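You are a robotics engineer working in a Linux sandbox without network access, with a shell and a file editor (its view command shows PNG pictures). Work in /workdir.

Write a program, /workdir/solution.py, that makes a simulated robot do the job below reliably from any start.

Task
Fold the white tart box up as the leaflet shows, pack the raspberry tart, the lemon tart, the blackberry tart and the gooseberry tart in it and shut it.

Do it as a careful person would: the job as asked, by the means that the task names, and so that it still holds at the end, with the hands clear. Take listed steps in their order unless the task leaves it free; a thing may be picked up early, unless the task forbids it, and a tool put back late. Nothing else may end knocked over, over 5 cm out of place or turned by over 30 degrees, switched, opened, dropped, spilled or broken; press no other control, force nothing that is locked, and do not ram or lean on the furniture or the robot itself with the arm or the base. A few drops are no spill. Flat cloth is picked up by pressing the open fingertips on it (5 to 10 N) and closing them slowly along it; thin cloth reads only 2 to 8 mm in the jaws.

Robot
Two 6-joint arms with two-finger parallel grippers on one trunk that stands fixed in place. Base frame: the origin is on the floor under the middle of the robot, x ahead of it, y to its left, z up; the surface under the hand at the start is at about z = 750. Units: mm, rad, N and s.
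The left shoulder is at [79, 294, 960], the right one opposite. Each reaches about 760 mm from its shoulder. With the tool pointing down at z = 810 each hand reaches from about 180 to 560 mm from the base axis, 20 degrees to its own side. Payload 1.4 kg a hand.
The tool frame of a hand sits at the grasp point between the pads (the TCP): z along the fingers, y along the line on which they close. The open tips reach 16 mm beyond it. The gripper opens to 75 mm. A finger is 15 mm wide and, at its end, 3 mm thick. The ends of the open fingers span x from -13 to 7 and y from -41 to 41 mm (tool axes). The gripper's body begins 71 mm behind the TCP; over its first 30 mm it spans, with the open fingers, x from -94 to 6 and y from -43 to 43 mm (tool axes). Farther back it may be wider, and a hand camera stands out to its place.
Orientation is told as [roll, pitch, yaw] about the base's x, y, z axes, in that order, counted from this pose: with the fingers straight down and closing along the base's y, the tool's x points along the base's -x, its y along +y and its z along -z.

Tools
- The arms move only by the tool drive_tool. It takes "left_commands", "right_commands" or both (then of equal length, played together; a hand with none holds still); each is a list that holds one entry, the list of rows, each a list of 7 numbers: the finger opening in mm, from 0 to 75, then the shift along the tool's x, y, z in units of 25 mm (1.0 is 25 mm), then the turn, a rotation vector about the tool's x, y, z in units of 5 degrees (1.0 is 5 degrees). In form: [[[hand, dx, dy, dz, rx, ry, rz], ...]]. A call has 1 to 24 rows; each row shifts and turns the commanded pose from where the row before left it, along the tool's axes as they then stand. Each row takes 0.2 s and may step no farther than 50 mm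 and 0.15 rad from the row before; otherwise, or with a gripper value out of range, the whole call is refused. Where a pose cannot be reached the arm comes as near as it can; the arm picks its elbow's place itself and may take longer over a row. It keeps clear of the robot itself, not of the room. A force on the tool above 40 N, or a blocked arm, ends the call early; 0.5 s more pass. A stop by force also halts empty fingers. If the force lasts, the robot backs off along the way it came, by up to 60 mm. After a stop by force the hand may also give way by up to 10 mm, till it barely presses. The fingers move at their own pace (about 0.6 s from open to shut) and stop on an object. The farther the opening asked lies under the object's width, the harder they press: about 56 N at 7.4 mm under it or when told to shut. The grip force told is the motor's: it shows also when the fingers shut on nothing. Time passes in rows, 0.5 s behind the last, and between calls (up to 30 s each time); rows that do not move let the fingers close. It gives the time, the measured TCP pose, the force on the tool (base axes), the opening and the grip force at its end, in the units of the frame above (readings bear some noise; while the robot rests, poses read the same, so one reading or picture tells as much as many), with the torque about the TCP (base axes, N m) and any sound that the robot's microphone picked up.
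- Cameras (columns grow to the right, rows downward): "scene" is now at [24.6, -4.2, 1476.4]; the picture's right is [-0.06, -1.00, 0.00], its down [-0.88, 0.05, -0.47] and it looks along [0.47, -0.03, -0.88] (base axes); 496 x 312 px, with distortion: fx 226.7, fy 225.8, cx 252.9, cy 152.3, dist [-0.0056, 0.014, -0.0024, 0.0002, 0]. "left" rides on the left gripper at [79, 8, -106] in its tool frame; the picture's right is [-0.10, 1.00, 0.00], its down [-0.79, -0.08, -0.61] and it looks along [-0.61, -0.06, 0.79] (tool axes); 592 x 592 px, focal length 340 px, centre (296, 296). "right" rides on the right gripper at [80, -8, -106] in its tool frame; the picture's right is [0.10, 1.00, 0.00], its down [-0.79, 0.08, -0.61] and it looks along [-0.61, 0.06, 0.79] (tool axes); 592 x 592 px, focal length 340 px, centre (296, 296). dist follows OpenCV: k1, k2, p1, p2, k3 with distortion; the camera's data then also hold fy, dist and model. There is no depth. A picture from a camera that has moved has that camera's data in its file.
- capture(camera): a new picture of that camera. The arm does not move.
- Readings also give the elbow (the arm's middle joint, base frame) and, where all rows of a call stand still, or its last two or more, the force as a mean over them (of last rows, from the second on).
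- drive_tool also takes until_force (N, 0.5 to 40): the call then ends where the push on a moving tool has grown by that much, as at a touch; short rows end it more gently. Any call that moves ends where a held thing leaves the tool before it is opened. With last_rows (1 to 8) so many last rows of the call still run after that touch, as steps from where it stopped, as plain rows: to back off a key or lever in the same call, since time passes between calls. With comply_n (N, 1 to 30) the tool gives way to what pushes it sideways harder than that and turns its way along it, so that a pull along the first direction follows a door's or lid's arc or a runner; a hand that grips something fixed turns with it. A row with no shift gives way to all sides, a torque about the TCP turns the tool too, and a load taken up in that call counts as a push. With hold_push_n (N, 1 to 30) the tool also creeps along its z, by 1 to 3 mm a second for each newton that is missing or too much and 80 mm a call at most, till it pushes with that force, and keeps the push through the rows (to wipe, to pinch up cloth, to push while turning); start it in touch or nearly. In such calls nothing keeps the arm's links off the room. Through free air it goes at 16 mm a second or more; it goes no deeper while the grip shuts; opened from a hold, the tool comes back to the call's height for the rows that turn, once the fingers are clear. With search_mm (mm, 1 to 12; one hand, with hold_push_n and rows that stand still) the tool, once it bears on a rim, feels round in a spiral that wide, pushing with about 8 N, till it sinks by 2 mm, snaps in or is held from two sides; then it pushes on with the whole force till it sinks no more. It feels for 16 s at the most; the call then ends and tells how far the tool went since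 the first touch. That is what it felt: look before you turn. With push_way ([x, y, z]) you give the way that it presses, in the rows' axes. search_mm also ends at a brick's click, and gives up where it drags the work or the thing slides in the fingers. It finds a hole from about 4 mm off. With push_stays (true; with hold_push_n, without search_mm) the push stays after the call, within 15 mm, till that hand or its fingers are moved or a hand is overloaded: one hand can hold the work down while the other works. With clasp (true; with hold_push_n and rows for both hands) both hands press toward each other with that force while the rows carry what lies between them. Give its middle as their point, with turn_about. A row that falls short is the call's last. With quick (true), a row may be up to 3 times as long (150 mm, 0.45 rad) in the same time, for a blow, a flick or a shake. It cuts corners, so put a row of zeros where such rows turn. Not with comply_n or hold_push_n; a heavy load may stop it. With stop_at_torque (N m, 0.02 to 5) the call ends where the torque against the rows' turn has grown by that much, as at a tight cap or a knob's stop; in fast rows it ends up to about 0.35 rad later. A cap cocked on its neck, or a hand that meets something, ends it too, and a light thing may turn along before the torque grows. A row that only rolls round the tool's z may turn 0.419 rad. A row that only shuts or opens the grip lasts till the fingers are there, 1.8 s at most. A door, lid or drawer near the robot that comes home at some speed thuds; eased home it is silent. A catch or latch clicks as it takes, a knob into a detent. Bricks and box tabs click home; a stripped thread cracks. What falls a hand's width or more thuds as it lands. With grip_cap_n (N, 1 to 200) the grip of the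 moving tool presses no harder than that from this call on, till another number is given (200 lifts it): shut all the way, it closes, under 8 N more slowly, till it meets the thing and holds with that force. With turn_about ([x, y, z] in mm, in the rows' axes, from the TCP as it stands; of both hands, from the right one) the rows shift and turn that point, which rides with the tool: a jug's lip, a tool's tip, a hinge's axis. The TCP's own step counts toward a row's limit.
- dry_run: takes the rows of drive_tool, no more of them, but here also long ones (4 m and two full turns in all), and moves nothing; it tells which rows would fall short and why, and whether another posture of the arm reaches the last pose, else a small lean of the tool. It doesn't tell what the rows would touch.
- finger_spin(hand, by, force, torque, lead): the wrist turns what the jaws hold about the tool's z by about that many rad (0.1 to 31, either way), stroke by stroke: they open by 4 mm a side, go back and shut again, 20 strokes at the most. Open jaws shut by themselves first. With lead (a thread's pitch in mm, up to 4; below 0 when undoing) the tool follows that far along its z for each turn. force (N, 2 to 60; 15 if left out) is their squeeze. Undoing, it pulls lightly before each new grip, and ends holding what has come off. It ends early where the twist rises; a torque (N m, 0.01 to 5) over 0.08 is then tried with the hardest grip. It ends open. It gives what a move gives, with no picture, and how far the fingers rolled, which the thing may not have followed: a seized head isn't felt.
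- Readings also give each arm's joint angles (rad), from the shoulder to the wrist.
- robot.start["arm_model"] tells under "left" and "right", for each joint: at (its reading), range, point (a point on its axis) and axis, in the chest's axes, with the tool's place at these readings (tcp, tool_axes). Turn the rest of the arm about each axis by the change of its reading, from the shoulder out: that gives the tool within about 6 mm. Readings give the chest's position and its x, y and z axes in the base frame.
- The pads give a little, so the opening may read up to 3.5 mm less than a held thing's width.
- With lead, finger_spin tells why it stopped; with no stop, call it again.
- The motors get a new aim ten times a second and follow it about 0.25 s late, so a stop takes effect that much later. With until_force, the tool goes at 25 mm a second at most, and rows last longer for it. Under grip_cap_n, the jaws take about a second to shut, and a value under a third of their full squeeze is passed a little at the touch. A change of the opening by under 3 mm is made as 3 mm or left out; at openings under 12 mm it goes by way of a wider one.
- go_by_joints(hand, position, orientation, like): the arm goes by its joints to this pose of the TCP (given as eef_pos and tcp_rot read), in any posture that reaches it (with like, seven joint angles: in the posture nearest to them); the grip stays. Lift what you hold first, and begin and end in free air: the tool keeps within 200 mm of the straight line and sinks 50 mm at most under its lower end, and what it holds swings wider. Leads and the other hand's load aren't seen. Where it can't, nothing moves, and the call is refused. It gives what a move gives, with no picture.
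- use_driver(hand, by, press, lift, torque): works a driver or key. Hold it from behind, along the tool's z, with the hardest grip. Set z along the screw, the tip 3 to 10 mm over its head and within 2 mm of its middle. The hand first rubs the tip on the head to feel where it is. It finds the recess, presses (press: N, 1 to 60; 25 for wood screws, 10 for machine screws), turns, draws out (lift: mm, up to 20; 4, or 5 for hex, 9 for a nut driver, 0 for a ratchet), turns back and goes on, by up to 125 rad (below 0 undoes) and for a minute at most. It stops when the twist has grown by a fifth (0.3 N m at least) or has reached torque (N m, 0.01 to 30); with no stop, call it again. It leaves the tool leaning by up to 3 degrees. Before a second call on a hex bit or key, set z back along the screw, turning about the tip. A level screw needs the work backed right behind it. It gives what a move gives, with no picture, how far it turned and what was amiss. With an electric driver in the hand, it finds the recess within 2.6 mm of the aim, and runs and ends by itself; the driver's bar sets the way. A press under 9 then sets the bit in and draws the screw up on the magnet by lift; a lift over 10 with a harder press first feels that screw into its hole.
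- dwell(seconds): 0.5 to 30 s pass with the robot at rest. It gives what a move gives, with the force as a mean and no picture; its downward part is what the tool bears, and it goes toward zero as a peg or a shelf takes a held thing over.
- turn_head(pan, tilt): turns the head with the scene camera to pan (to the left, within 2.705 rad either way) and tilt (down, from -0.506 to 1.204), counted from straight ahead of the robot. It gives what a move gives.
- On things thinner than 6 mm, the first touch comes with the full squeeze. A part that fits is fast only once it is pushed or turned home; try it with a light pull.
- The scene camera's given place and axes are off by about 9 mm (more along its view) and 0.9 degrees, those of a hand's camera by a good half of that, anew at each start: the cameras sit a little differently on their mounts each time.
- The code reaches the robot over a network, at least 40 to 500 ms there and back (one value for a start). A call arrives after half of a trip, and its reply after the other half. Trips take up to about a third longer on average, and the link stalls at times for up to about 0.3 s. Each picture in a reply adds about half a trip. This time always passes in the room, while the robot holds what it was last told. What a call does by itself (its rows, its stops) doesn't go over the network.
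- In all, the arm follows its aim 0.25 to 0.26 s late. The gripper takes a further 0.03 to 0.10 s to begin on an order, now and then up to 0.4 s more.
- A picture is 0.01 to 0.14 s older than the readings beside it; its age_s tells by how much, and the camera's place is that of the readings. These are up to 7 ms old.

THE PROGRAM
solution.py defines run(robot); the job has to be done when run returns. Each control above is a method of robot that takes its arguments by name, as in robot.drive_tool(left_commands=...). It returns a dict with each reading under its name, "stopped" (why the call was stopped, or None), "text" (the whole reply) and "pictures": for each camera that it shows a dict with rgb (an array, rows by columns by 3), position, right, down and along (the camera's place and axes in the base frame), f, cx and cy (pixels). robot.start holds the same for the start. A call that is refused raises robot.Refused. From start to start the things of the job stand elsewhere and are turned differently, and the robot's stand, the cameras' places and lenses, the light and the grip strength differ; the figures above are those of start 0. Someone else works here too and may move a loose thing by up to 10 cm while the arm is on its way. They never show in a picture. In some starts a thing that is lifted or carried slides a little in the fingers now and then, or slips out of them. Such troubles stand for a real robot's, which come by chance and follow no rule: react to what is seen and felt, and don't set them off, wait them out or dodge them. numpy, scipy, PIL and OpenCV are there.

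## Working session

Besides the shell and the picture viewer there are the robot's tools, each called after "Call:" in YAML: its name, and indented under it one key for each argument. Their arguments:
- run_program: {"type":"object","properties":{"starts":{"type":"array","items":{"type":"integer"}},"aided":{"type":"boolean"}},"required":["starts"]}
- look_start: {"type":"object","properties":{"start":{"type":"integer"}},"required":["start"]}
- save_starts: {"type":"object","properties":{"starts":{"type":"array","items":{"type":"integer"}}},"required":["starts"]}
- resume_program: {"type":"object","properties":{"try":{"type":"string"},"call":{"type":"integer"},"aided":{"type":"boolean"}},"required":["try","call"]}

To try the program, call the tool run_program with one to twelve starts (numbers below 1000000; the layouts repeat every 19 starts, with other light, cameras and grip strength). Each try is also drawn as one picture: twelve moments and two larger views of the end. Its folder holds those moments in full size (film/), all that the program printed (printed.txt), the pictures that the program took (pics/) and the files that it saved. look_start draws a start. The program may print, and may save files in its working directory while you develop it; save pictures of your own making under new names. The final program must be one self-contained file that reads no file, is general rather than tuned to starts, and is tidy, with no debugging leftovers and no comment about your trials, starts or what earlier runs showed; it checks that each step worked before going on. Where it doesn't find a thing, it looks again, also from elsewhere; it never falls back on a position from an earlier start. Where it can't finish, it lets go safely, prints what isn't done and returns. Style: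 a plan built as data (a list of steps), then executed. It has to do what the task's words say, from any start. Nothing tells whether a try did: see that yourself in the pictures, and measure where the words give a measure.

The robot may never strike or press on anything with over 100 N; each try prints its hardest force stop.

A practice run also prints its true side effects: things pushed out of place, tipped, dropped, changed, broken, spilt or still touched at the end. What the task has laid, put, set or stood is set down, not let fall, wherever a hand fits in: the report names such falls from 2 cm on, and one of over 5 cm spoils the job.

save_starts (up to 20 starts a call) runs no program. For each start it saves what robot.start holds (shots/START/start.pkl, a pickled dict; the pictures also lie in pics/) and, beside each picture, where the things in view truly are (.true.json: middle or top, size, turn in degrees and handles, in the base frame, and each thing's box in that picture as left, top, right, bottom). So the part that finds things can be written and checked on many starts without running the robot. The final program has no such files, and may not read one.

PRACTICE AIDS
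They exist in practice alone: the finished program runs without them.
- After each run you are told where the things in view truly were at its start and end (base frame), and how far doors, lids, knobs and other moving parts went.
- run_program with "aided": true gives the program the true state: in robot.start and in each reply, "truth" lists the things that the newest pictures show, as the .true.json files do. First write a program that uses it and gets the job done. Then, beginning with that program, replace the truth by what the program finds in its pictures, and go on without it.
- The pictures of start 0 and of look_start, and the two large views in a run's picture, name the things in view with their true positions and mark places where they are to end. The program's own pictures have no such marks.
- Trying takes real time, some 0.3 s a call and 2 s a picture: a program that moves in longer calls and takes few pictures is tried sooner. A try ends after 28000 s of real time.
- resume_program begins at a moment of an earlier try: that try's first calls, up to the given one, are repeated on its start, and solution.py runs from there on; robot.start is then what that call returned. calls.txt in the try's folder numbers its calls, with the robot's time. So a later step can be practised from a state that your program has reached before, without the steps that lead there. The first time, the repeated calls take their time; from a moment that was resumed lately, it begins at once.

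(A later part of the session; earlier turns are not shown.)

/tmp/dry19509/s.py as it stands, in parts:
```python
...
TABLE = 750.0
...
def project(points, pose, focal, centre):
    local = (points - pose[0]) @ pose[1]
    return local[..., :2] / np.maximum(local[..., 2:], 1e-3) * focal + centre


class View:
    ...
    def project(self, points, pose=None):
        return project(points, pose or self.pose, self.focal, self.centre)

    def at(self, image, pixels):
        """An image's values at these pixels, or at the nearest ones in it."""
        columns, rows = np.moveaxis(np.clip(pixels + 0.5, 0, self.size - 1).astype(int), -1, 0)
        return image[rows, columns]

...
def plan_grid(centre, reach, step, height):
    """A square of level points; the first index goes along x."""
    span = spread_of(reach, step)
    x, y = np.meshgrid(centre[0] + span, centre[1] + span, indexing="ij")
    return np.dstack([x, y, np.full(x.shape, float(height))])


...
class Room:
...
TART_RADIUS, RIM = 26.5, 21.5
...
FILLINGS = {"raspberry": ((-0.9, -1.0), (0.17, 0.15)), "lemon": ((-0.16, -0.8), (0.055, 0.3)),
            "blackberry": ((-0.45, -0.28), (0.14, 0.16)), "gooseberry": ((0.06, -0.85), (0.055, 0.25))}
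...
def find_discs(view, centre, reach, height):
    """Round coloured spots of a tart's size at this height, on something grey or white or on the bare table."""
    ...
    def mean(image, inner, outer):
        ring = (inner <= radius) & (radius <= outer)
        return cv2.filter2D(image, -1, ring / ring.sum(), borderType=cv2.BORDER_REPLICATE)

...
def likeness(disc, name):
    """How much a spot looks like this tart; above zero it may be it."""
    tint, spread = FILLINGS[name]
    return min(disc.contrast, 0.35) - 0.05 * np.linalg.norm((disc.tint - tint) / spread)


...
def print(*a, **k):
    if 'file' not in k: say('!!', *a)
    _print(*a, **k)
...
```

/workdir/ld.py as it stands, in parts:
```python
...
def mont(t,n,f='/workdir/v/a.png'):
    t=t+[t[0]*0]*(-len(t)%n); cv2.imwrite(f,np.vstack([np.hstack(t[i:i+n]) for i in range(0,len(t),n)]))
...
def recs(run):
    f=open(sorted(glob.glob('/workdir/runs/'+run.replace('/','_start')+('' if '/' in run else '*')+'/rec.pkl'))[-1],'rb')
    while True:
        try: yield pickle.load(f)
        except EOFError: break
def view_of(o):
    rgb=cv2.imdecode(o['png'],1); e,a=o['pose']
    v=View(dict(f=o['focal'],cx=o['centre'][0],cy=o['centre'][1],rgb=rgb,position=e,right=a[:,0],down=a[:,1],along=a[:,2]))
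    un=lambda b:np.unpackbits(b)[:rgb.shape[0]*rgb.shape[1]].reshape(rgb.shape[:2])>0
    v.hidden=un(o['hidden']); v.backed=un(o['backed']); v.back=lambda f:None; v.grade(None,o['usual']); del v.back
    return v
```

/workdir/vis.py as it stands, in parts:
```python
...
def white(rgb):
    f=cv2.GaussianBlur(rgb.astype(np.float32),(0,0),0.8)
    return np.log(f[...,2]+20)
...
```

```bash
cd /workdir; sed -n 1,305p fin/6_rig.py
```

```text
# ---------------------------------------------------------------- moving and looking

# One way to do something: the hand, what speaks against it, its poses in the box frame, and the details.
Option = namedtuple("Option", "hand cost poses detail", defaults=[None])
BULK = np.array([(79, 0, -112, 21), (-78, -28, -80, 17), (-78, 28, -80, 17), (-10, -28, -80, 17), (-10, 28, -80, 17),
                 (-44, 0, -112, 31), (-44, 0, -166, 42), (-3, -10, -54, 10), (-3, 10, -54, 10), (-84, -10, -60, 11),
                 (-84, 10, -60, 11), (1, -3, 12, 5), (1, 3, 12, 5)], float)
PARKED = {hand: Pose((230, y, 180), attitude(0), 75) for hand, y in zip(HANDS, (400, -400))}
WAYS_OUT = (0, 40), (40, 0), (0, 90), (50, 50), (90, 0), (90, 60), (140, 0), (140, 80)
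AT_EASE, SAFE_GAP, BODY_MARGIN = 20.0, 35.0, 34.0


def fill(start, path, speed, spin):
    """The path with so many more poses that no row is longer than speed (mm) or spin (degrees)."""
    poses = []
    for pose in path:
        push = np.linalg.norm(pose.push - start.push)
        length = max((np.linalg.norm(pose.tip - start.tip) + push) / speed, push / 4,
                     np.degrees(np.linalg.norm(rotvec(start.rotation.T @ pose.rotation))) / spin)
        count = max(1, int(np.ceil(length - 1e-3)))
        poses += [start.toward(pose, (i + 1) / count) for i in range(count)]
        start = pose
    return poses


def joint_path(postures):
    def count(a, b):
        return int(np.abs((b - a) * [1, 1, 1, 0.55, 0.55, 0.5]).max() / 0.06) + 2

    return np.concatenate([np.linspace(a, b, count(a, b))[1:] for a, b in zip(postures, postures[1:])])


class Rig:
    """Moves the hands in the box frame, and keeps track of the box."""

    def __init__(self, robot):
        self.robot, self.reply = robot, robot.start
        self.arms = {hand: Arm(robot.start, hand) for hand in HANDS}
        self.box, self.shape, self.other_shapes, self.room = Frame(400, -100, 0), Shape({}), [], None
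        self.eye, self.last_views, self.tints, self.clicks = None, {}, {}, 0
        self.sheet, self.tarts, self.packed, self.attempt = None, {}, {}, 0

    def all_tarts(self):
        """Where the tarts were last seen, in the base frame; the packed ones go with the box."""
        return self.tarts | {name: self.box.world(middle) for name, middle in self.packed.items()}

    def for_arm(self, hand, pose):
        """A pose of the box frame as the arm's model has to take it."""
        return pose.seen_from(WORLD, self.box).but(shift=-self.arms[hand].offset)

    def in_box(self, hand, pose):
        return pose.but(shift=self.arms[hand].offset).seen_from(self.box, WORLD)

    def goal(self, hand):
        return self.in_box(hand, self.arms[hand].goal)

    def width(self, hand):
        return self.reply[hand + "_width"]

    def joints(self, hand):
        """The joints' angles, less what the hand's push has bent them by."""
        arm = self.arms[hand]
        q = arm.joints(self.reply)
        return q - arm.chain.effort(q, arm.goal.push) * Chain.HIDDEN_GIVE

    def where(self, hand):
        """The pose that the hand has got to."""
        return self.in_box(hand, self.arms[hand].pose_at(self.joints(hand), self.width(hand)))

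    def lag(self, hand):
        """How far the finger tips are held back from their goal."""
        return np.linalg.norm(self.where(hand).tip - self.goal(hand).tip)

    def call(self, control, **arguments):
        try:
            self.reply = {**self.reply, **getattr(self.robot, control)(**arguments)}
        except self.robot.Refused as refusal:
            raise Trouble(f"{control} was refused: {refusal}") from refusal
        self.clicks += sum(line.count("click") for line in self.reply["text"].split("\n") if line.startswith("heard"))

    def pause(self, seconds):
        self.call("dwell", seconds=seconds)

    def go(self, hand, *path, speed=35.0, spin=6.5, rest=0, cap=None):
        """Takes a hand through poses; it rests for so many rows at the end. cap limits the grip from now on."""
        arm = self.arms[hand]
        poses = fill(arm.goal, [self.for_arm(hand, pose) for pose in path], speed, spin)
        rows = arm.rows_for(poses + poses[-1:] * rest)
        while rows:
            extra, arm.cap = ({}, arm.cap) if cap in (None, arm.cap) else ({"grip_cap_n": cap}, cap)
            before = self.reply
            self.call("drive_tool", **{hand + "_commands": [[row for row, _ in rows[:24]]]}, **extra)
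            stop = self.reply["stopped"]
            short = re.search(rf"{hand} hand out of reach(?:.*short by ([\d.]+) mm and ([\d.]+) rad)?", self.reply["text"])
            done = int(re.search(r"row (\d+)", stop)[1]) if stop and "row" in stop else min(len(rows), 24)
            (arm.q, arm.lead, arm.sent, arm.goal), rows = rows[done - 1][1], rows[done:]
            if stop:
                self.restore(OTHER[hand], before)
            if stop or short:
                with suppress(Trouble):
                    self.call("go_by_joints", hand=hand, position=list(self.reply[hand + "_eef_pos"]),
                              orientation=list(self.reply[hand + "_tcp_rot"]), like=list(self.reply[hand + "_joint angles"]))
                arm.take_over(self.reply, arm.goal.width)
                if stop and (arm.holding or "left the tool" not in stop):
                    raise Trouble(stop)
                if short and not (short[1] and float(short[1]) < 4 and float(short[2]) < 0.1):
                    raise Trouble(f"the {hand} arm is in the robot's own way")
                rows = arm.rows_for([state[-1] for _, state in rows] or poses[-1:] * bool(stop))
            if arm.holding and self.width(hand) < 0.8:
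                raise Trouble(f"the {hand} hand has lost its hold")

    def restore(self, hand, before):
        """A stop leaves the resting hand slack as well; if it was pressing, it presses again."""
        arm, goal = self.arms[hand], self.goal(hand)
        arm.take_over(before, goal.width)
        if goal.push.any():
            self.go(hand, goal)

    def settle(self, hand, axes=(1, 1, 0), within=1.5):
        """Shifts the command until the tips rest at their goal despite the joints' friction."""
        arm = self.arms[hand]
        for _ in range(2):
            miss = (self.goal(hand).tip - self.where(hand).tip) * axes
            if np.linalg.norm(miss) > within:
                arm.trim = np.clip(arm.trim + 0.7 * self.box.rotation @ miss, -12, 12)
                self.go(hand, self.goal(hand))

    def gap(self, balls):
        """How far balls of the base frame are from the things and from the card, in any shape that it may have."""
        local = np.concatenate([self.box.local(balls[..., :3]), balls[..., 3:]], -1)
        gaps = np.min([shape.gap(local) for shape in (self.shape, *self.other_shapes)], 0)
        return np.minimum(gaps, self.room.gap(balls)) if self.room else gaps

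    def clearance(self, hand, postures, width):
        """The share of a safe distance that the arm keeps on a way; that distance grows from what its ends have."""
        other, balls = self.arms[OTHER[hand]], self.arms[hand].balls(postures, width)
        own = np.minimum(gap_between(balls, other.balls(other.q, other.goal.width)), body_gap(balls[:, :-7]))
        gaps, growth = np.minimum(self.gap(balls), 3.2 * (own - 21)), 6 * np.arange(len(postures))
        safe = np.minimum(np.minimum(gaps[0] + growth, gaps[-1] + growth[::-1]), SAFE_GAP)
        return 1 - ((safe - gaps) / (np.maximum(safe, 0) + 10)).max()

    def travel(self, hand, pose, least=0.15):
        """Takes a hand through free air, by the shortest of several ways that keeps clear of everything."""
        arm = self.arms[hand]
        last = arm.solve(self.for_arm(hand, pose))
        if last is None:
            raise Trouble(f"the {hand} hand cannot reach far enough")
        if np.abs(last - arm.q).max() > 0.5:
            arm.offset, arm.trim = np.zeros(3), np.zeros(3)

        def exits(end, q):
            raised = [arm.solve(end.back(back).but(shift=EZ * up), q) for back, up in WAYS_OUT]
            return [[q]] + [[q, high] for high in raised if high is not None and arm.chain.room(high) > 0.03]

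        ways = []
        for out, home in product(exits(arm.goal, arm.q), exits(self.for_arm(hand, pose), last)):
            middles = (out[-1] + home[-1]) / 2 - np.outer((0.2, 0.45, 0.7), (0, 0.8, 0.3, -1.1, 0, 0))
            ways += [joint_path(out + middle + home[::-1])
                     for middle in [[]] + [[q] for q in middles if arm.chain.room(q) > 0.04]]
        best, widest = None, -np.inf
        for way in sorted(ways, key=len):
            share = self.clearance(hand, np.r_[[arm.q], way], max(arm.goal.width, pose.width))
            best, widest = (way, share) if share > widest + 0.02 else (best, widest)
            if widest > 0.85:
                break
        self.note_gap(hand, widest)
        if widest < least:
            raise Trouble(f"there is no clear way for the {hand} hand")
        path = [self.in_box(hand, arm.pose_at(q, arm.goal.width if i < 2 else pose.width)) for i, q in enumerate(best)]
        self.go(hand, *path[:-1], pose, speed=42, spin=8)

    def note_gap(self, hand, gap):
        pass

    def is_parked(self, hand):
        return np.linalg.norm(self.arms[hand].goal.tip - PARKED[hand].tip) < 15

    def park(self, *hands):
        for hand in hands:
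            if not self.is_parked(hand):
                self.travel(hand, PARKED[hand].seen_from(self.box, WORLD), -np.inf)

    def comfort(self, places, options, margin=15):
        """For each place of the box and each option, the least room (mm, or half degrees) left to the arm."""
        count = max(len(option.poses) for option in options)
        paths = [(option.poses + option.poses[-1:] * count)[:count] for option in options]
        tips = np.array([[pose.tip for pose in path] for path in paths])
        rotations = np.array([[pose.rotation for pose in path] for path in paths])
        bulk = np.tile(BULK, tips.shape[:2] + (1, 1))
        bulk[..., -6:, 1] += np.multiply.outer([[pose.width for pose in path] for path in paths], [-0.5, 0.5] * 3)
        result = np.empty((len(places), len(options)))
        for hand, arm in self.arms.items():
            own = np.array([option.hand == hand for option in options])
            for i, place in enumerate(places if own.any() else []):
                rotation = place.rotation @ rotations[own]
                position = place.world(tips[own]) - rotation @ TIP
                q = arm.chain.postures(position, rotation) - arm.errors[:6]
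                true, read = placed(bulk[own], position, rotation), placed(bulk[own], *arm.chain.forward(q)[:2])
                result[i, own] = np.min([2 * np.degrees(arm.chain.room(q)), self.room.gap(true) - margin,
                                         body_gap(read) - BODY_MARGIN - 3 * self.attempt], (0, 2))
        return result

    def arm_balls(self, option, place=None):
        """The balls of an arm at each pose of an option."""
        arm, poses = self.arms[option.hand], [pose.seen_from(WORLD, place or self.box) for pose in option.poses]
        rotations = np.array([pose.rotation for pose in poses])
        q = arm.chain.postures(WORLD.world([pose.tip for pose in poses]) - rotations @ TIP, rotations)
        return arm.balls(q - arm.errors[:6], max(pose.width for pose in poses))

    def worth(self, places, options, margin=15):
        """How good the options are at each place. A new attempt weighs them a little differently."""
        whims = [min(self.attempt, 2) * np.sin(99 * self.attempt * (option.poses[0].rotation @ [1, 2, 3]).sum()) ** 2
                 for option in options]
        costs = np.array([option.cost for option in options]) + 2 * np.array(whims)
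        return np.minimum(self.comfort(places, options, margin), AT_EASE) - costs

    def view(self, camera):
        """A new picture, with its camera where the calibration has it and the arms masked."""
        self.call("capture", camera=camera)
        view = View(self.reply["pictures"][camera])
        for hand, arm in self.arms.items():
            if hand == camera:
                view.pose = arm.camera_on(*arm.true_pose(self.joints(hand)), arm.errors)
                view.hide(arm.balls(self.joints(hand), self.width(hand))[:22] + [0, 0, 0, 1.5])
                view.hide(np.r_[self.arms[hand].true_pose(self.joints(hand))[0], 0.8 * self.width(hand) * arm.holding][None])
                view.hidden[450:] = True
                self.last_views[hand] = copy(view)
        if camera == "scene" and self.eye:
            view.pose, view.spread = self.eye, np.repeat([0.004, 1.5], 3)
        for hand in set(HANDS) - {camera}:
            view.hide(self.arms[hand].cover(self.joints(hand), self.width(hand)))
        view.grade(self.room.is_wood if self.room else before_robot, self.tints.get(camera))
        return view

    def sight(self, hand, reach=25, swing=6, unsure=None):
        """Finds the box, and the unsure creases' angles, in a hand's picture; corrects the hand by it."""
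        view, arm = self.view(hand), self.arms[hand]
        fit = locate(view, self.box, self.shape, reach, swing, unsure or {})
        tip = WORLD.world(arm.pose_at(self.joints(hand), 0).tip)
        arm.offset = fit.pose[0] + fit.pose[1] @ view.pose[1].T @ (tip - view.pose[0]) - tip
        self.box, self.shape = fit.box, fit.shape

    def glance(self, hand, reach=15, swing=4):
        """A sighting from nearby, where too little may show to trust its angles; gives the shape seen, if any."""
        known = self.shape
        with suppress(Trouble):
            self.sight(hand, reach, swing)
            seen, self.shape = self.shape, known
            return seen
        return None

    def expect_box(self, hand):
        """The glance before a hand goes in. Only after two failed attempts does it go in without seeing the box."""
        seen = self.glance(hand, 25, 6)
        if not seen and self.attempt < 2:
            raise Trouble("the box is not where it should be")
        return self.shape.but({hinge: seen[hinge] for hinge in HINGES if seen})

    def vantages(self, hand, unsure):
        """Poses from which this hand's camera can measure the unsure creases, each with the doubt that it leaves."""
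        target = np.mean([self.shape.point(name, PANELS[name].hinge) for name in unsure] + [np.zeros(3)], 0)
        options, arm, rated = [], self.arms[hand], []
        distances = (310, 400, 470) if self.other_shapes else (310, 400)
        for yaw, (lean, slant), far in product(range(0, 360, 30), ((-10, 40), (5, 22), (10, 35), (30, 20)), distances):
            rotation = attitude(yaw, lean)
            tip = target - rotation @ (far * np.array([-sin(slant), 0, cos(slant)]) + CAMERA)
            options.append(Option(hand, 0, [Pose(tip, rotation, 75)]))
        for option, comfort in zip(options, self.comfort([self.box], options)[0]):
            if comfort > 8 and self.gap(self.arm_balls(option))[0] > SAFE_GAP + 8:
                view, pose = copy(self.last_views[hand]), option.poses[0].seen_from(WORLD, self.box)
                view.pose = arm.camera_on(WORLD.world(pose.tip) - pose.rotation @ TIP, pose.rotation, arm.errors)
                view.back(self.room.is_wood)
                view.dark = view.hidden
                doubts, length = Fit(view, self.box, self.shape, [30, 30, 8], dict.fromkeys(unsure, 10.0)).foresee()
                cost = doubts[2:].sum() + doubts[:2].sum() / 4 + 1500 / (length + 1)
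                rated.append(Option(hand, cost + np.linalg.norm(pose.tip - arm.goal.tip) / 400, option.poses, view))
        return [option._replace(cost=option.cost + ambiguity(option.detail, self.box, self.shape, unsure))
                for option in sorted(rated, key=lambda option: option.cost)[:12]]

    def inspect(self, unsure, reach=45, swing=12):
        """Measures the box's place and creases from a good viewpoint; tries another if that shows too little."""
        options = sorted((option for hand in HANDS for option in self.vantages(hand, unsure)),
                         key=lambda option: option.cost)
        for hand, _, (pose,), _ in options[:1] + options[3:4]:
            self.park(OTHER[hand])
            with suppress(Trouble):
                self.travel(hand, pose)
                return self.sight(hand, reach, swing, unsure)
        self.survey(unsure)

    def survey(self, unsure=None, reach=140, swing=35):
        """Finds the box and maps the table with the head's camera, with both hands out of the way."""
        self.park(*HANDS)
        view = self.view("scene")
        fit = locate(view, self.box, self.shape, reach, swing, unsure or {})
        self.box, self.room = fit.box, Room(view, fit.box, fit.shape)
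        self.shape = self.shape.but({name: fit.shape[name] for name in unsure or ()})
        if self.sheet is not None:
            self.sheet = self.room.sort_things(self.sheet, self.tarts.values())
        return view


def before_robot(points):
    """A part of the room that is likely to be table."""
    return (np.abs(points[..., 0] - 440) < 120) & (np.abs(points[..., 1] + 180) < 280)
```

```bash
cd /workdir; cat tt8.py | head -60; cat > t_tint.py <<'E'
from ld import *
import os
rows=[]
for d in sorted(glob.glob('runs/11[0-3]_start*')):
    run=d.split('/')[1].replace('_start','/')
    try: R=[o for o in recs(run) if o['control']=='view' and o['camera']=='scene' and o['step']<=1 and len(o['T'])>=4]
    except Exception as e: continue
    for o in R[:1]+R[-1:]:
        v=view_of(o); out=[]
        discs=find_discs(v,np.array([420,0]),450,TABLE+RIM)
        for n in FILLINGS:
            if n not in o['T']: out.append('-'); continue
            p=np.array(o['T'][n]['centre']); k=min(discs,key=lambda d:np.linalg.norm(d.middle[:2]-p[:2]))
            out.append(f"{n[0]} d{np.linalg.norm(k.middle[:2]-p[:2]):.0f} c{k.contrast:.2f} {k.tint[0]:.2f},{k.tint[1]:.2f} L{likeness(k,n):.2f}")
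        print(run,o['n'],len(discs),' | '.join(out))
E
python3 t_tint.py
```

```text
from ld import *
src=open('tt7.py').read().split('ims=[]')[0]; exec(src)
S=[]
for o in recs('103'):
    if o['control']=='view' and o['camera']!='scene' and o['n'] in (360,362,373,386,388,402,409,411,425,433,435,449,456,458,472,478):
        v=view_of(o); T={k:np.array(t['centre']) for k,t in o['T'].items() if k in FILLINGS}
        for k,c in T.items():
            if not v.shows(np.r_[c[:2],TABLE+RIM][None])[0]: continue
            ds=find_discs(v,c,30,TABLE+RIM)
            if ds and np.degrees(np.arctan2(np.linalg.norm((c-v.pose[0])[:2]),v.pose[0][2]-c[2]-9))<62: S.append((v,ds[0].middle,k))
n0=len(S)
for s in range(19):
    st=start_of(s); T=truth_of(s)
    for cam in ('left','right'):
        v=View(st['pictures'][cam]); 
        try: v.grade(lambda p:(np.abs(p[...,0]-440)<200)&(np.abs(p[...,1])<450),None)
        except Exception as e: continue
        for k in FILLINGS:
            c=np.array(T[k+' tart']['centre']); c[2]=TABLE+RIM
            if v.shows(c[None],border=50)[0] and v.project(c[None])[0,1]<240:
                ds=[d for d in find_discs(v,c,40,TABLE+RIM) if likeness(d,k)>0]
                if ds: S.append((v,ds[0].middle,k))
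print(n0,len(S))
for R in (20,20.7,21.4):
  for eps in (.002,.006,.015,.04):
    r=np.array([(lambda p,a,b:(a/b,np.linalg.norm(p-m)))(*centred(v,m,R,eps)) for v,m,k in S])
    print(R,eps,np.percentile(r[:n0,0],[0,10,50]).round(2).tolist(),np.percentile(r[n0:,0],[0,10,50]).round(2).tolist(),np.sort(r[n0:,1])[-5:].round())
111/0 4 16 r d4 c0.50 -0.86,-0.96 L0.33 | l d1 c0.31 -0.13,-0.41 L0.24 | b d1 c0.37 -0.38,-0.25 L0.32 | g d2 c0.50 0.04,-0.88 L0.33
111/0 33 16 r d8 c0.51 -0.80,-0.91 L0.31 | l d12 c0.31 -0.12,-0.39 L0.23 | b d9 c0.36 -0.38,-0.24 L0.32 | g d10 c0.50 0.05,-0.85 L0.34
111/1 4 16 r d27 c0.44 -0.99,-1.07 L0.31 | l d22 c0.41 -0.17,-0.68 L0.33 | b d24 c0.32 -0.45,-0.22 L0.31 | g d24 c0.48 0.05,-0.98 L0.32
111/1 35 16 r d14 c0.46 -0.99,-1.06 L0.32 | l d10 c0.41 -0.16,-0.65 L0.33 | b d12 c0.33 -0.45,-0.21 L0.31 | g d8 c0.48 0.06,-0.93 L0.33
111/2 4 16 r d11 c0.38 -0.98,-1.08 L0.31 | l d16 c0.39 -0.15,-0.68 L0.33 | b d9 c0.27 -0.48,-0.32 L0.25 | g d13 c0.44 0.04,-0.97 L0.32
111/2 34 16 r d4 c0.38 -0.93,-1.04 L0.33 | l d5 c0.38 -0.15,-0.69 L0.33 | b d14 c0.27 -0.49,-0.38 L0.23 | g d10 c0.44 0.04,-0.99 L0.32
111/5 4 16 r d6 c0.37 -0.94,-1.04 L0.33 | l d6 c0.27 -0.15,-0.52 L0.22 | b d16 c0.28 -0.54,-0.31 L0.25 | g d7 c0.43 0.04,-0.96 L0.32
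111/5 34 16 r d21 c0.40 -1.00,-1.07 L0.31 | l d27 c0.28 -0.14,-0.51 L0.23 | b d8 c0.27 -0.53,-0.31 L0.24 | g d20 c0.45 0.04,-0.95 L0.32
113/10 4 16 r d19 c0.45 -0.91,-1.00 L0.35 | l d20 c0.36 -0.15,-0.58 L0.31 | b d22 c0.37 -0.45,-0.20 L0.32 | g d22 c0.44 0.05,-0.86 L0.34
113/10 34 16 r d4 c0.48 -0.96,-1.03 L0.33 | l d5 c0.38 -0.14,-0.56 L0.31 | b d3 c0.38 -0.43,-0.20 L0.32 | g d4 c0.45 0.06,-0.86 L0.34
113/11 4 16 r d8 c0.55 -1.00,-1.07 L0.31 | l d11 c0.42 -0.16,-0.62 L0.32 | b d9 c0.37 -0.64,-0.27 L0.28 | g d12 c0.38 0.05,-0.93 L0.33
113/11 35 16 r d8 c0.55 -1.03,-1.08 L0.30 | l d9 c0.42 -0.16,-0.59 L0.32 | b d12 c0.36 -0.59,-0.27 L0.30 | g d7 c0.38 0.06,-0.94 L0.33
113/12 4 16 r d26 c0.48 -0.87,-0.98 L0.34 | l d28 c0.28 -0.13,-0.41 L0.21 | b d25 c0.27 -0.41,-0.22 L0.25 | g d23 c0.44 0.05,-0.88 L0.34
113/12 34 16 r d13 c0.48 -0.87,-0.97 L0.34 | l d14 c0.28 -0.13,-0.41 L0.21 | b d12 c0.27 -0.37,-0.21 L0.23 | g d11 c0.43 0.05,-0.82 L0.34
113/13 4 16 r d13 c0.49 -1.02,-1.07 L0.31 | l d11 c0.40 -0.16,-0.70 L0.33 | b d9 c0.45 -0.64,-0.30 L0.28 | g d11 c0.46 0.06,-1.04 L0.31
113/13 34 16 r d15 c0.51 -1.00,-1.07 L0.31 | l d16 c0.42 -0.16,-0.72 L0.34 | b d19 c0.45 -0.65,-0.29 L0.28 | g d19 c0.47 0.06,-1.04 L0.31
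113/15 4 16 r d5 c0.56 -0.48,-0.67 L0.18 | l d9 c0.39 -0.01,-0.43 L0.20 | b d7 c0.28 -0.21,-0.25 L0.19 | g d8 c0.44 0.01,-0.66 L0.29
113/15 34 16 r d10 c0.56 -0.44,-0.60 L0.16 | l d10 c0.36 -0.01,-0.40 L0.20 | b d10 c0.25 -0.21,-0.22 L0.16 | g d12 c0.43 0.01,-0.65 L0.29
113/16 4 16 r d11 c0.52 -0.99,-1.08 L0.31 | l d8 c0.39 -0.15,-0.66 L0.33 | b d16 c0.33 -0.49,-0.34 L0.31 | g d7 c0.36 0.02,-0.99 L0.30
113/16 34 16 r d5 c0.52 -0.97,-1.08 L0.32 | l d2 c0.39 -0.15,-0.65 L0.32 | b d8 c0.33 -0.52,-0.33 L0.30 | g d2 c0.36 0.02,-0.98 L0.31
113/17 4 16 r d4 c0.43 -1.00,-1.09 L0.31 | l d7 c0.37 -0.17,-0.67 L0.32 | b d16 c0.24 -0.58,-0.44 L0.17 | g d13 c0.25 0.03,-1.06 L0.20
113/17 35 16 r d18 c0.44 -1.01,-1.09 L0.31 | l d14 c0.39 -0.17,-0.66 L0.33 | b d16 c0.23 -0.63,-0.40 L0.16 | g d14 c0.26 0.05,-1.05 L0.22
113/18 4 16 r d12 c0.52 -0.36,-0.39 L0.09 | l d15 c0.26 -0.09,-0.31 L0.16 | b d79 c0.23 0.05,-0.40 L0.05 | g d10 c0.23 0.05,-0.40 L0.14
113/18 32 16 r d13 c0.50 -0.32,-0.35 L0.07 | l d13 c0.25 -0.10,-0.30 L0.15 | b d83 c0.22 0.05,-0.39 L0.03 | g d9 c0.22 0.05,-0.39 L0.12
113/4 4 16 r d17 c0.34 -0.93,-1.08 L0.31 | l d20 c0.35 -0.18,-0.97 L0.32 | b d4 c0.27 -0.50,-0.44 L0.22 | g d17 c0.40 0.05,-1.06 L0.31
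113/4 35 16 r d20 c0.34 -0.95,-1.09 L0.31 | l d23 c0.36 -0.17,-0.93 L0.33 | b d9 c0.27 -0.51,-0.41 L0.22 | g d15 c0.41 0.06,-1.06 L0.31
113/6 4 16 r d4 c0.57 -0.79,-0.92 L0.31 | l d1 c0.40 -0.13,-0.46 L0.29 | b d6 c0.30 -0.40,-0.32 L0.28 | g d3 c0.47 0.05,-0.85 L0.34
113/6 34 16 r d10 c0.57 -0.77,-0.91 L0.30 | l d10 c0.40 -0.13,-0.47 L0.29 | b d8 c0.29 -0.40,-0.31 L0.27 | g d8 c0.48 0.05,-0.90 L0.33
113/7 4 16 r d19 c0.54 -0.80,-0.91 L0.31 | l d23 c0.40 -0.14,-0.50 L0.30 | b d19 c0.40 -0.33,-0.23 L0.30 | g d19 c0.54 0.04,-0.88 L0.33
113/7 35 16 r d8 c0.55 -0.82,-0.92 L0.31 | l d6 c0.40 -0.14,-0.50 L0.30 | b d8 c0.39 -0.36,-0.23 L0.31 | g d7 c0.54 0.05,-0.89 L0.34
113/8 4 16 r d2 c0.47 -1.01,-1.06 L0.31 | l d2 c0.26 -0.13,-0.47 L0.20 | b d1 c0.28 -0.59,-0.30 L0.23 | g d4 c0.28 -0.01,-0.90 L0.21
113/8 33 16 r d12 c0.48 -0.98,-1.04 L0.32 | l d9 c0.27 -0.13,-0.48 L0.21 | b d11 c0.29 -0.62,-0.29 L0.23 | g d7 c0.29 -0.01,-0.89 L0.22
```

```bash
cd /workdir; cat > t_a.py <<'E'
from ld import *
ims=[]
for run,ns in (('113/18',(4,6,8,32)),('113/15',(4,34))):
  for o in recs(run):
    if o['control']=='view' and o['camera']=='scene' and o['n'] in ns:
        v=view_of(o); c=np.mean([o['T'][n]['centre'] for n in FILLINGS],0)
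        pts=plan_grid(c,130,0.8,TABLE+RIM); cols,rows=np.moveaxis(v.project(pts).astype(np.float32),-1,0)
        im=cv2.remap(v.rgb,cols,rows,cv2.INTER_LINEAR)[::-1,::-1,::-1].copy(); ims.append(im)
        print(run,o['n'],v.white.round(2).tolist(),v.wood.round(2).tolist())
        for n in FILLINGS:
            p=np.array(o['T'][n]['centre']); ds=find_discs(v,p,30,TABLE+RIM)
            print('  ',n,[(round(float(d.contrast),2),d.tint.round(2).tolist(),v.at(v.rgb,v.project(d.middle)).tolist()) for d in ds[:1]])
mont(ims,3)
E
python3 t_a.py
```

```text
113/18 4 [-0.07999999821186066, -0.15000000596046448] [-0.20000000298023224, -0.4300000071525574]
   raspberry [(0.53, [-0.35, -0.38], [214, 165, 136])]
   lemon [(0.26, [-0.09, -0.31], [216, 177, 129])]
   blackberry []
   gooseberry [(0.23, [0.05, -0.4], [205, 179, 108])]
113/18 6 [-0.07999999821186066, -0.15000000596046448] [-0.20000000298023224, -0.4300000071525574]
   raspberry [(0.54, [-0.38, -0.41], [213, 163, 138])]
   lemon [(0.28, [-0.09, -0.31], [220, 179, 132])]
   blackberry []
   gooseberry [(0.26, [0.05, -0.43], [207, 176, 106])]
113/18 8 [-0.07999999821186066, -0.15000000596046448] [-0.20000000298023224, -0.4300000071525574]
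   raspberry [(0.51, [-0.33, -0.36], [212, 163, 135])]
   lemon [(0.26, [-0.09, -0.32], [223, 180, 130])]
   blackberry []
   gooseberry [(0.21, [0.05, -0.37], [209, 179, 115])]
113/18 32 [-0.07999999821186066, -0.15000000596046448] [-0.20000000298023224, -0.4300000071525574]
   raspberry [(0.5, [-0.32, -0.34], [212, 165, 134])]
   lemon [(0.25, [-0.1, -0.3], [218, 172, 127])]
   blackberry []
   gooseberry [(0.22, [0.05, -0.37], [207, 177, 112])]
113/15 4 [-0.0, -0.0] [-0.009999999776482582, -0.3199999928474426]
   raspberry [(0.56, [-0.46, -0.64], [255, 215, 149])]
   lemon [(0.39, [-0.01, -0.43], [247, 239, 149])]
   blackberry [(0.28, [-0.19, -0.24], [240, 199, 159])]
   gooseberry [(0.44, [0.0, -0.65], [247, 234, 120])]
113/15 34 [-0.0, -0.03999999910593033] [-0.03999999910593033, -0.28999999165534973]
   raspberry [(0.56, [-0.44, -0.61], [252, 213, 147])]
   lemon [(0.35, [-0.01, -0.39], [244, 237, 142])]
   blackberry [(0.25, [-0.21, -0.22], [254, 233, 181])]
   gooseberry [(0.43, [0.01, -0.64], [250, 237, 123])]
```

View /workdir/v/a.png

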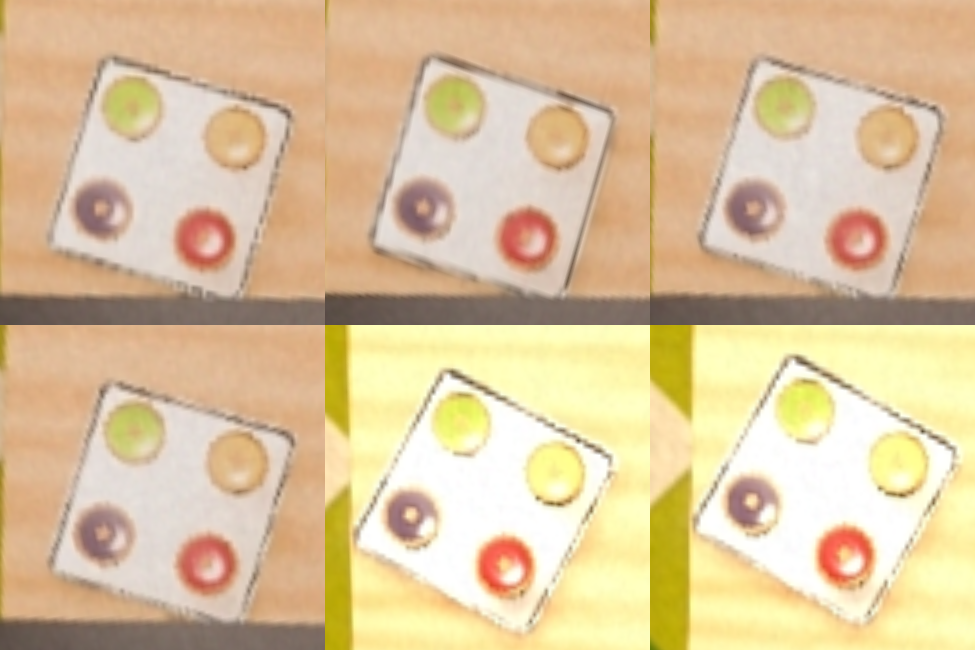

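```bash
cd /workdir; grep -n "^def \|^class \|^# ---" fin/8_steps.py; sed -n '/^# -* packing/,/^# -* \(the lid\|shut\)/p' fin/8_steps.py | head -190
```

```text
1:# ---------------------------------------------------------------- getting ready
4:def find_tarts(rig, view):
22:def find_things(rig):
35:def viewpoints(rig, hand):
51:def calibrate(rig):
85:# ---------------------------------------------------------------- the sides
88:class Pinch:
116:def pinch_options(rig, sides):
129:def nick(rig, hand, pinch, angle):
158:def bite(rig, hand, pinch, angle):
171:def raise_side(rig, sides):
190:def fold_side(rig, side):
204:def stand_sides(rig, count):
217:def ear_options(rig, ear):
226:def fold_ears(rig, ears):
255:# ---------------------------------------------------------------- the front and back walls
258:def tipping(first, wall, top):
268:def tip_box(rig, wall, top, side_angle, rest, hint):
289:def on_inner_wall(wall, top, inner, depth):
295:def hemming(slope):
300:def softening(wall):
312:def closing():
324:def seat_tabs(rig, pinched):
345:def hem(rig):
384:# ---------------------------------------------------------------- the lid's wings and flap
390:def raise_back_wall(rig):
394:def fold_flap(rig, name, top, hint):
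418:def start_wing(rig, name):
422:def laying_flat(shape, pinch):
429:def pressing(pinch, angle):
437:def rock_back(rig, hand, pinch):
453:def press_wing(rig, name):
482:# ---------------------------------------------------------------- the tarts
490:def at_tart(middle, yaw, lean, width):
496:def tart_options(rig, middle, others, width):
509:def pick_options(rig, name):
525:def place_options(rig, name, picks):
538:def route(pick, place):
545:def best_route(rig, name):
564:def spot_tarts(rig, hand, near):
574:def follow_tart(rig, hand, name):
586:def holds_tart(rig, hand):
590:def make_ready(rig):
601:def pack(rig, name):
630:def carry_tart(rig, hand, name, pick, place):
654:def set_down(rig, hand, pose):
666:def check_tarts(rig):
680:# ---------------------------------------------------------------- the lid
683:def slanted(slope, sideways, yaw):
688:def lid_options(rig):
705:def stop_options(rig, hand, spot, slopes, way_in, lids):
716:def tuck_options(rig):
729:def lid_demands(rig):
735:def with_lid(shape, *angles):
739:def see_lid(rig):
764:def lower_lid(rig):
810:def raise_lid(rig, poses):
819:def press_lid(rig):
834:def shut_lid(rig):
```

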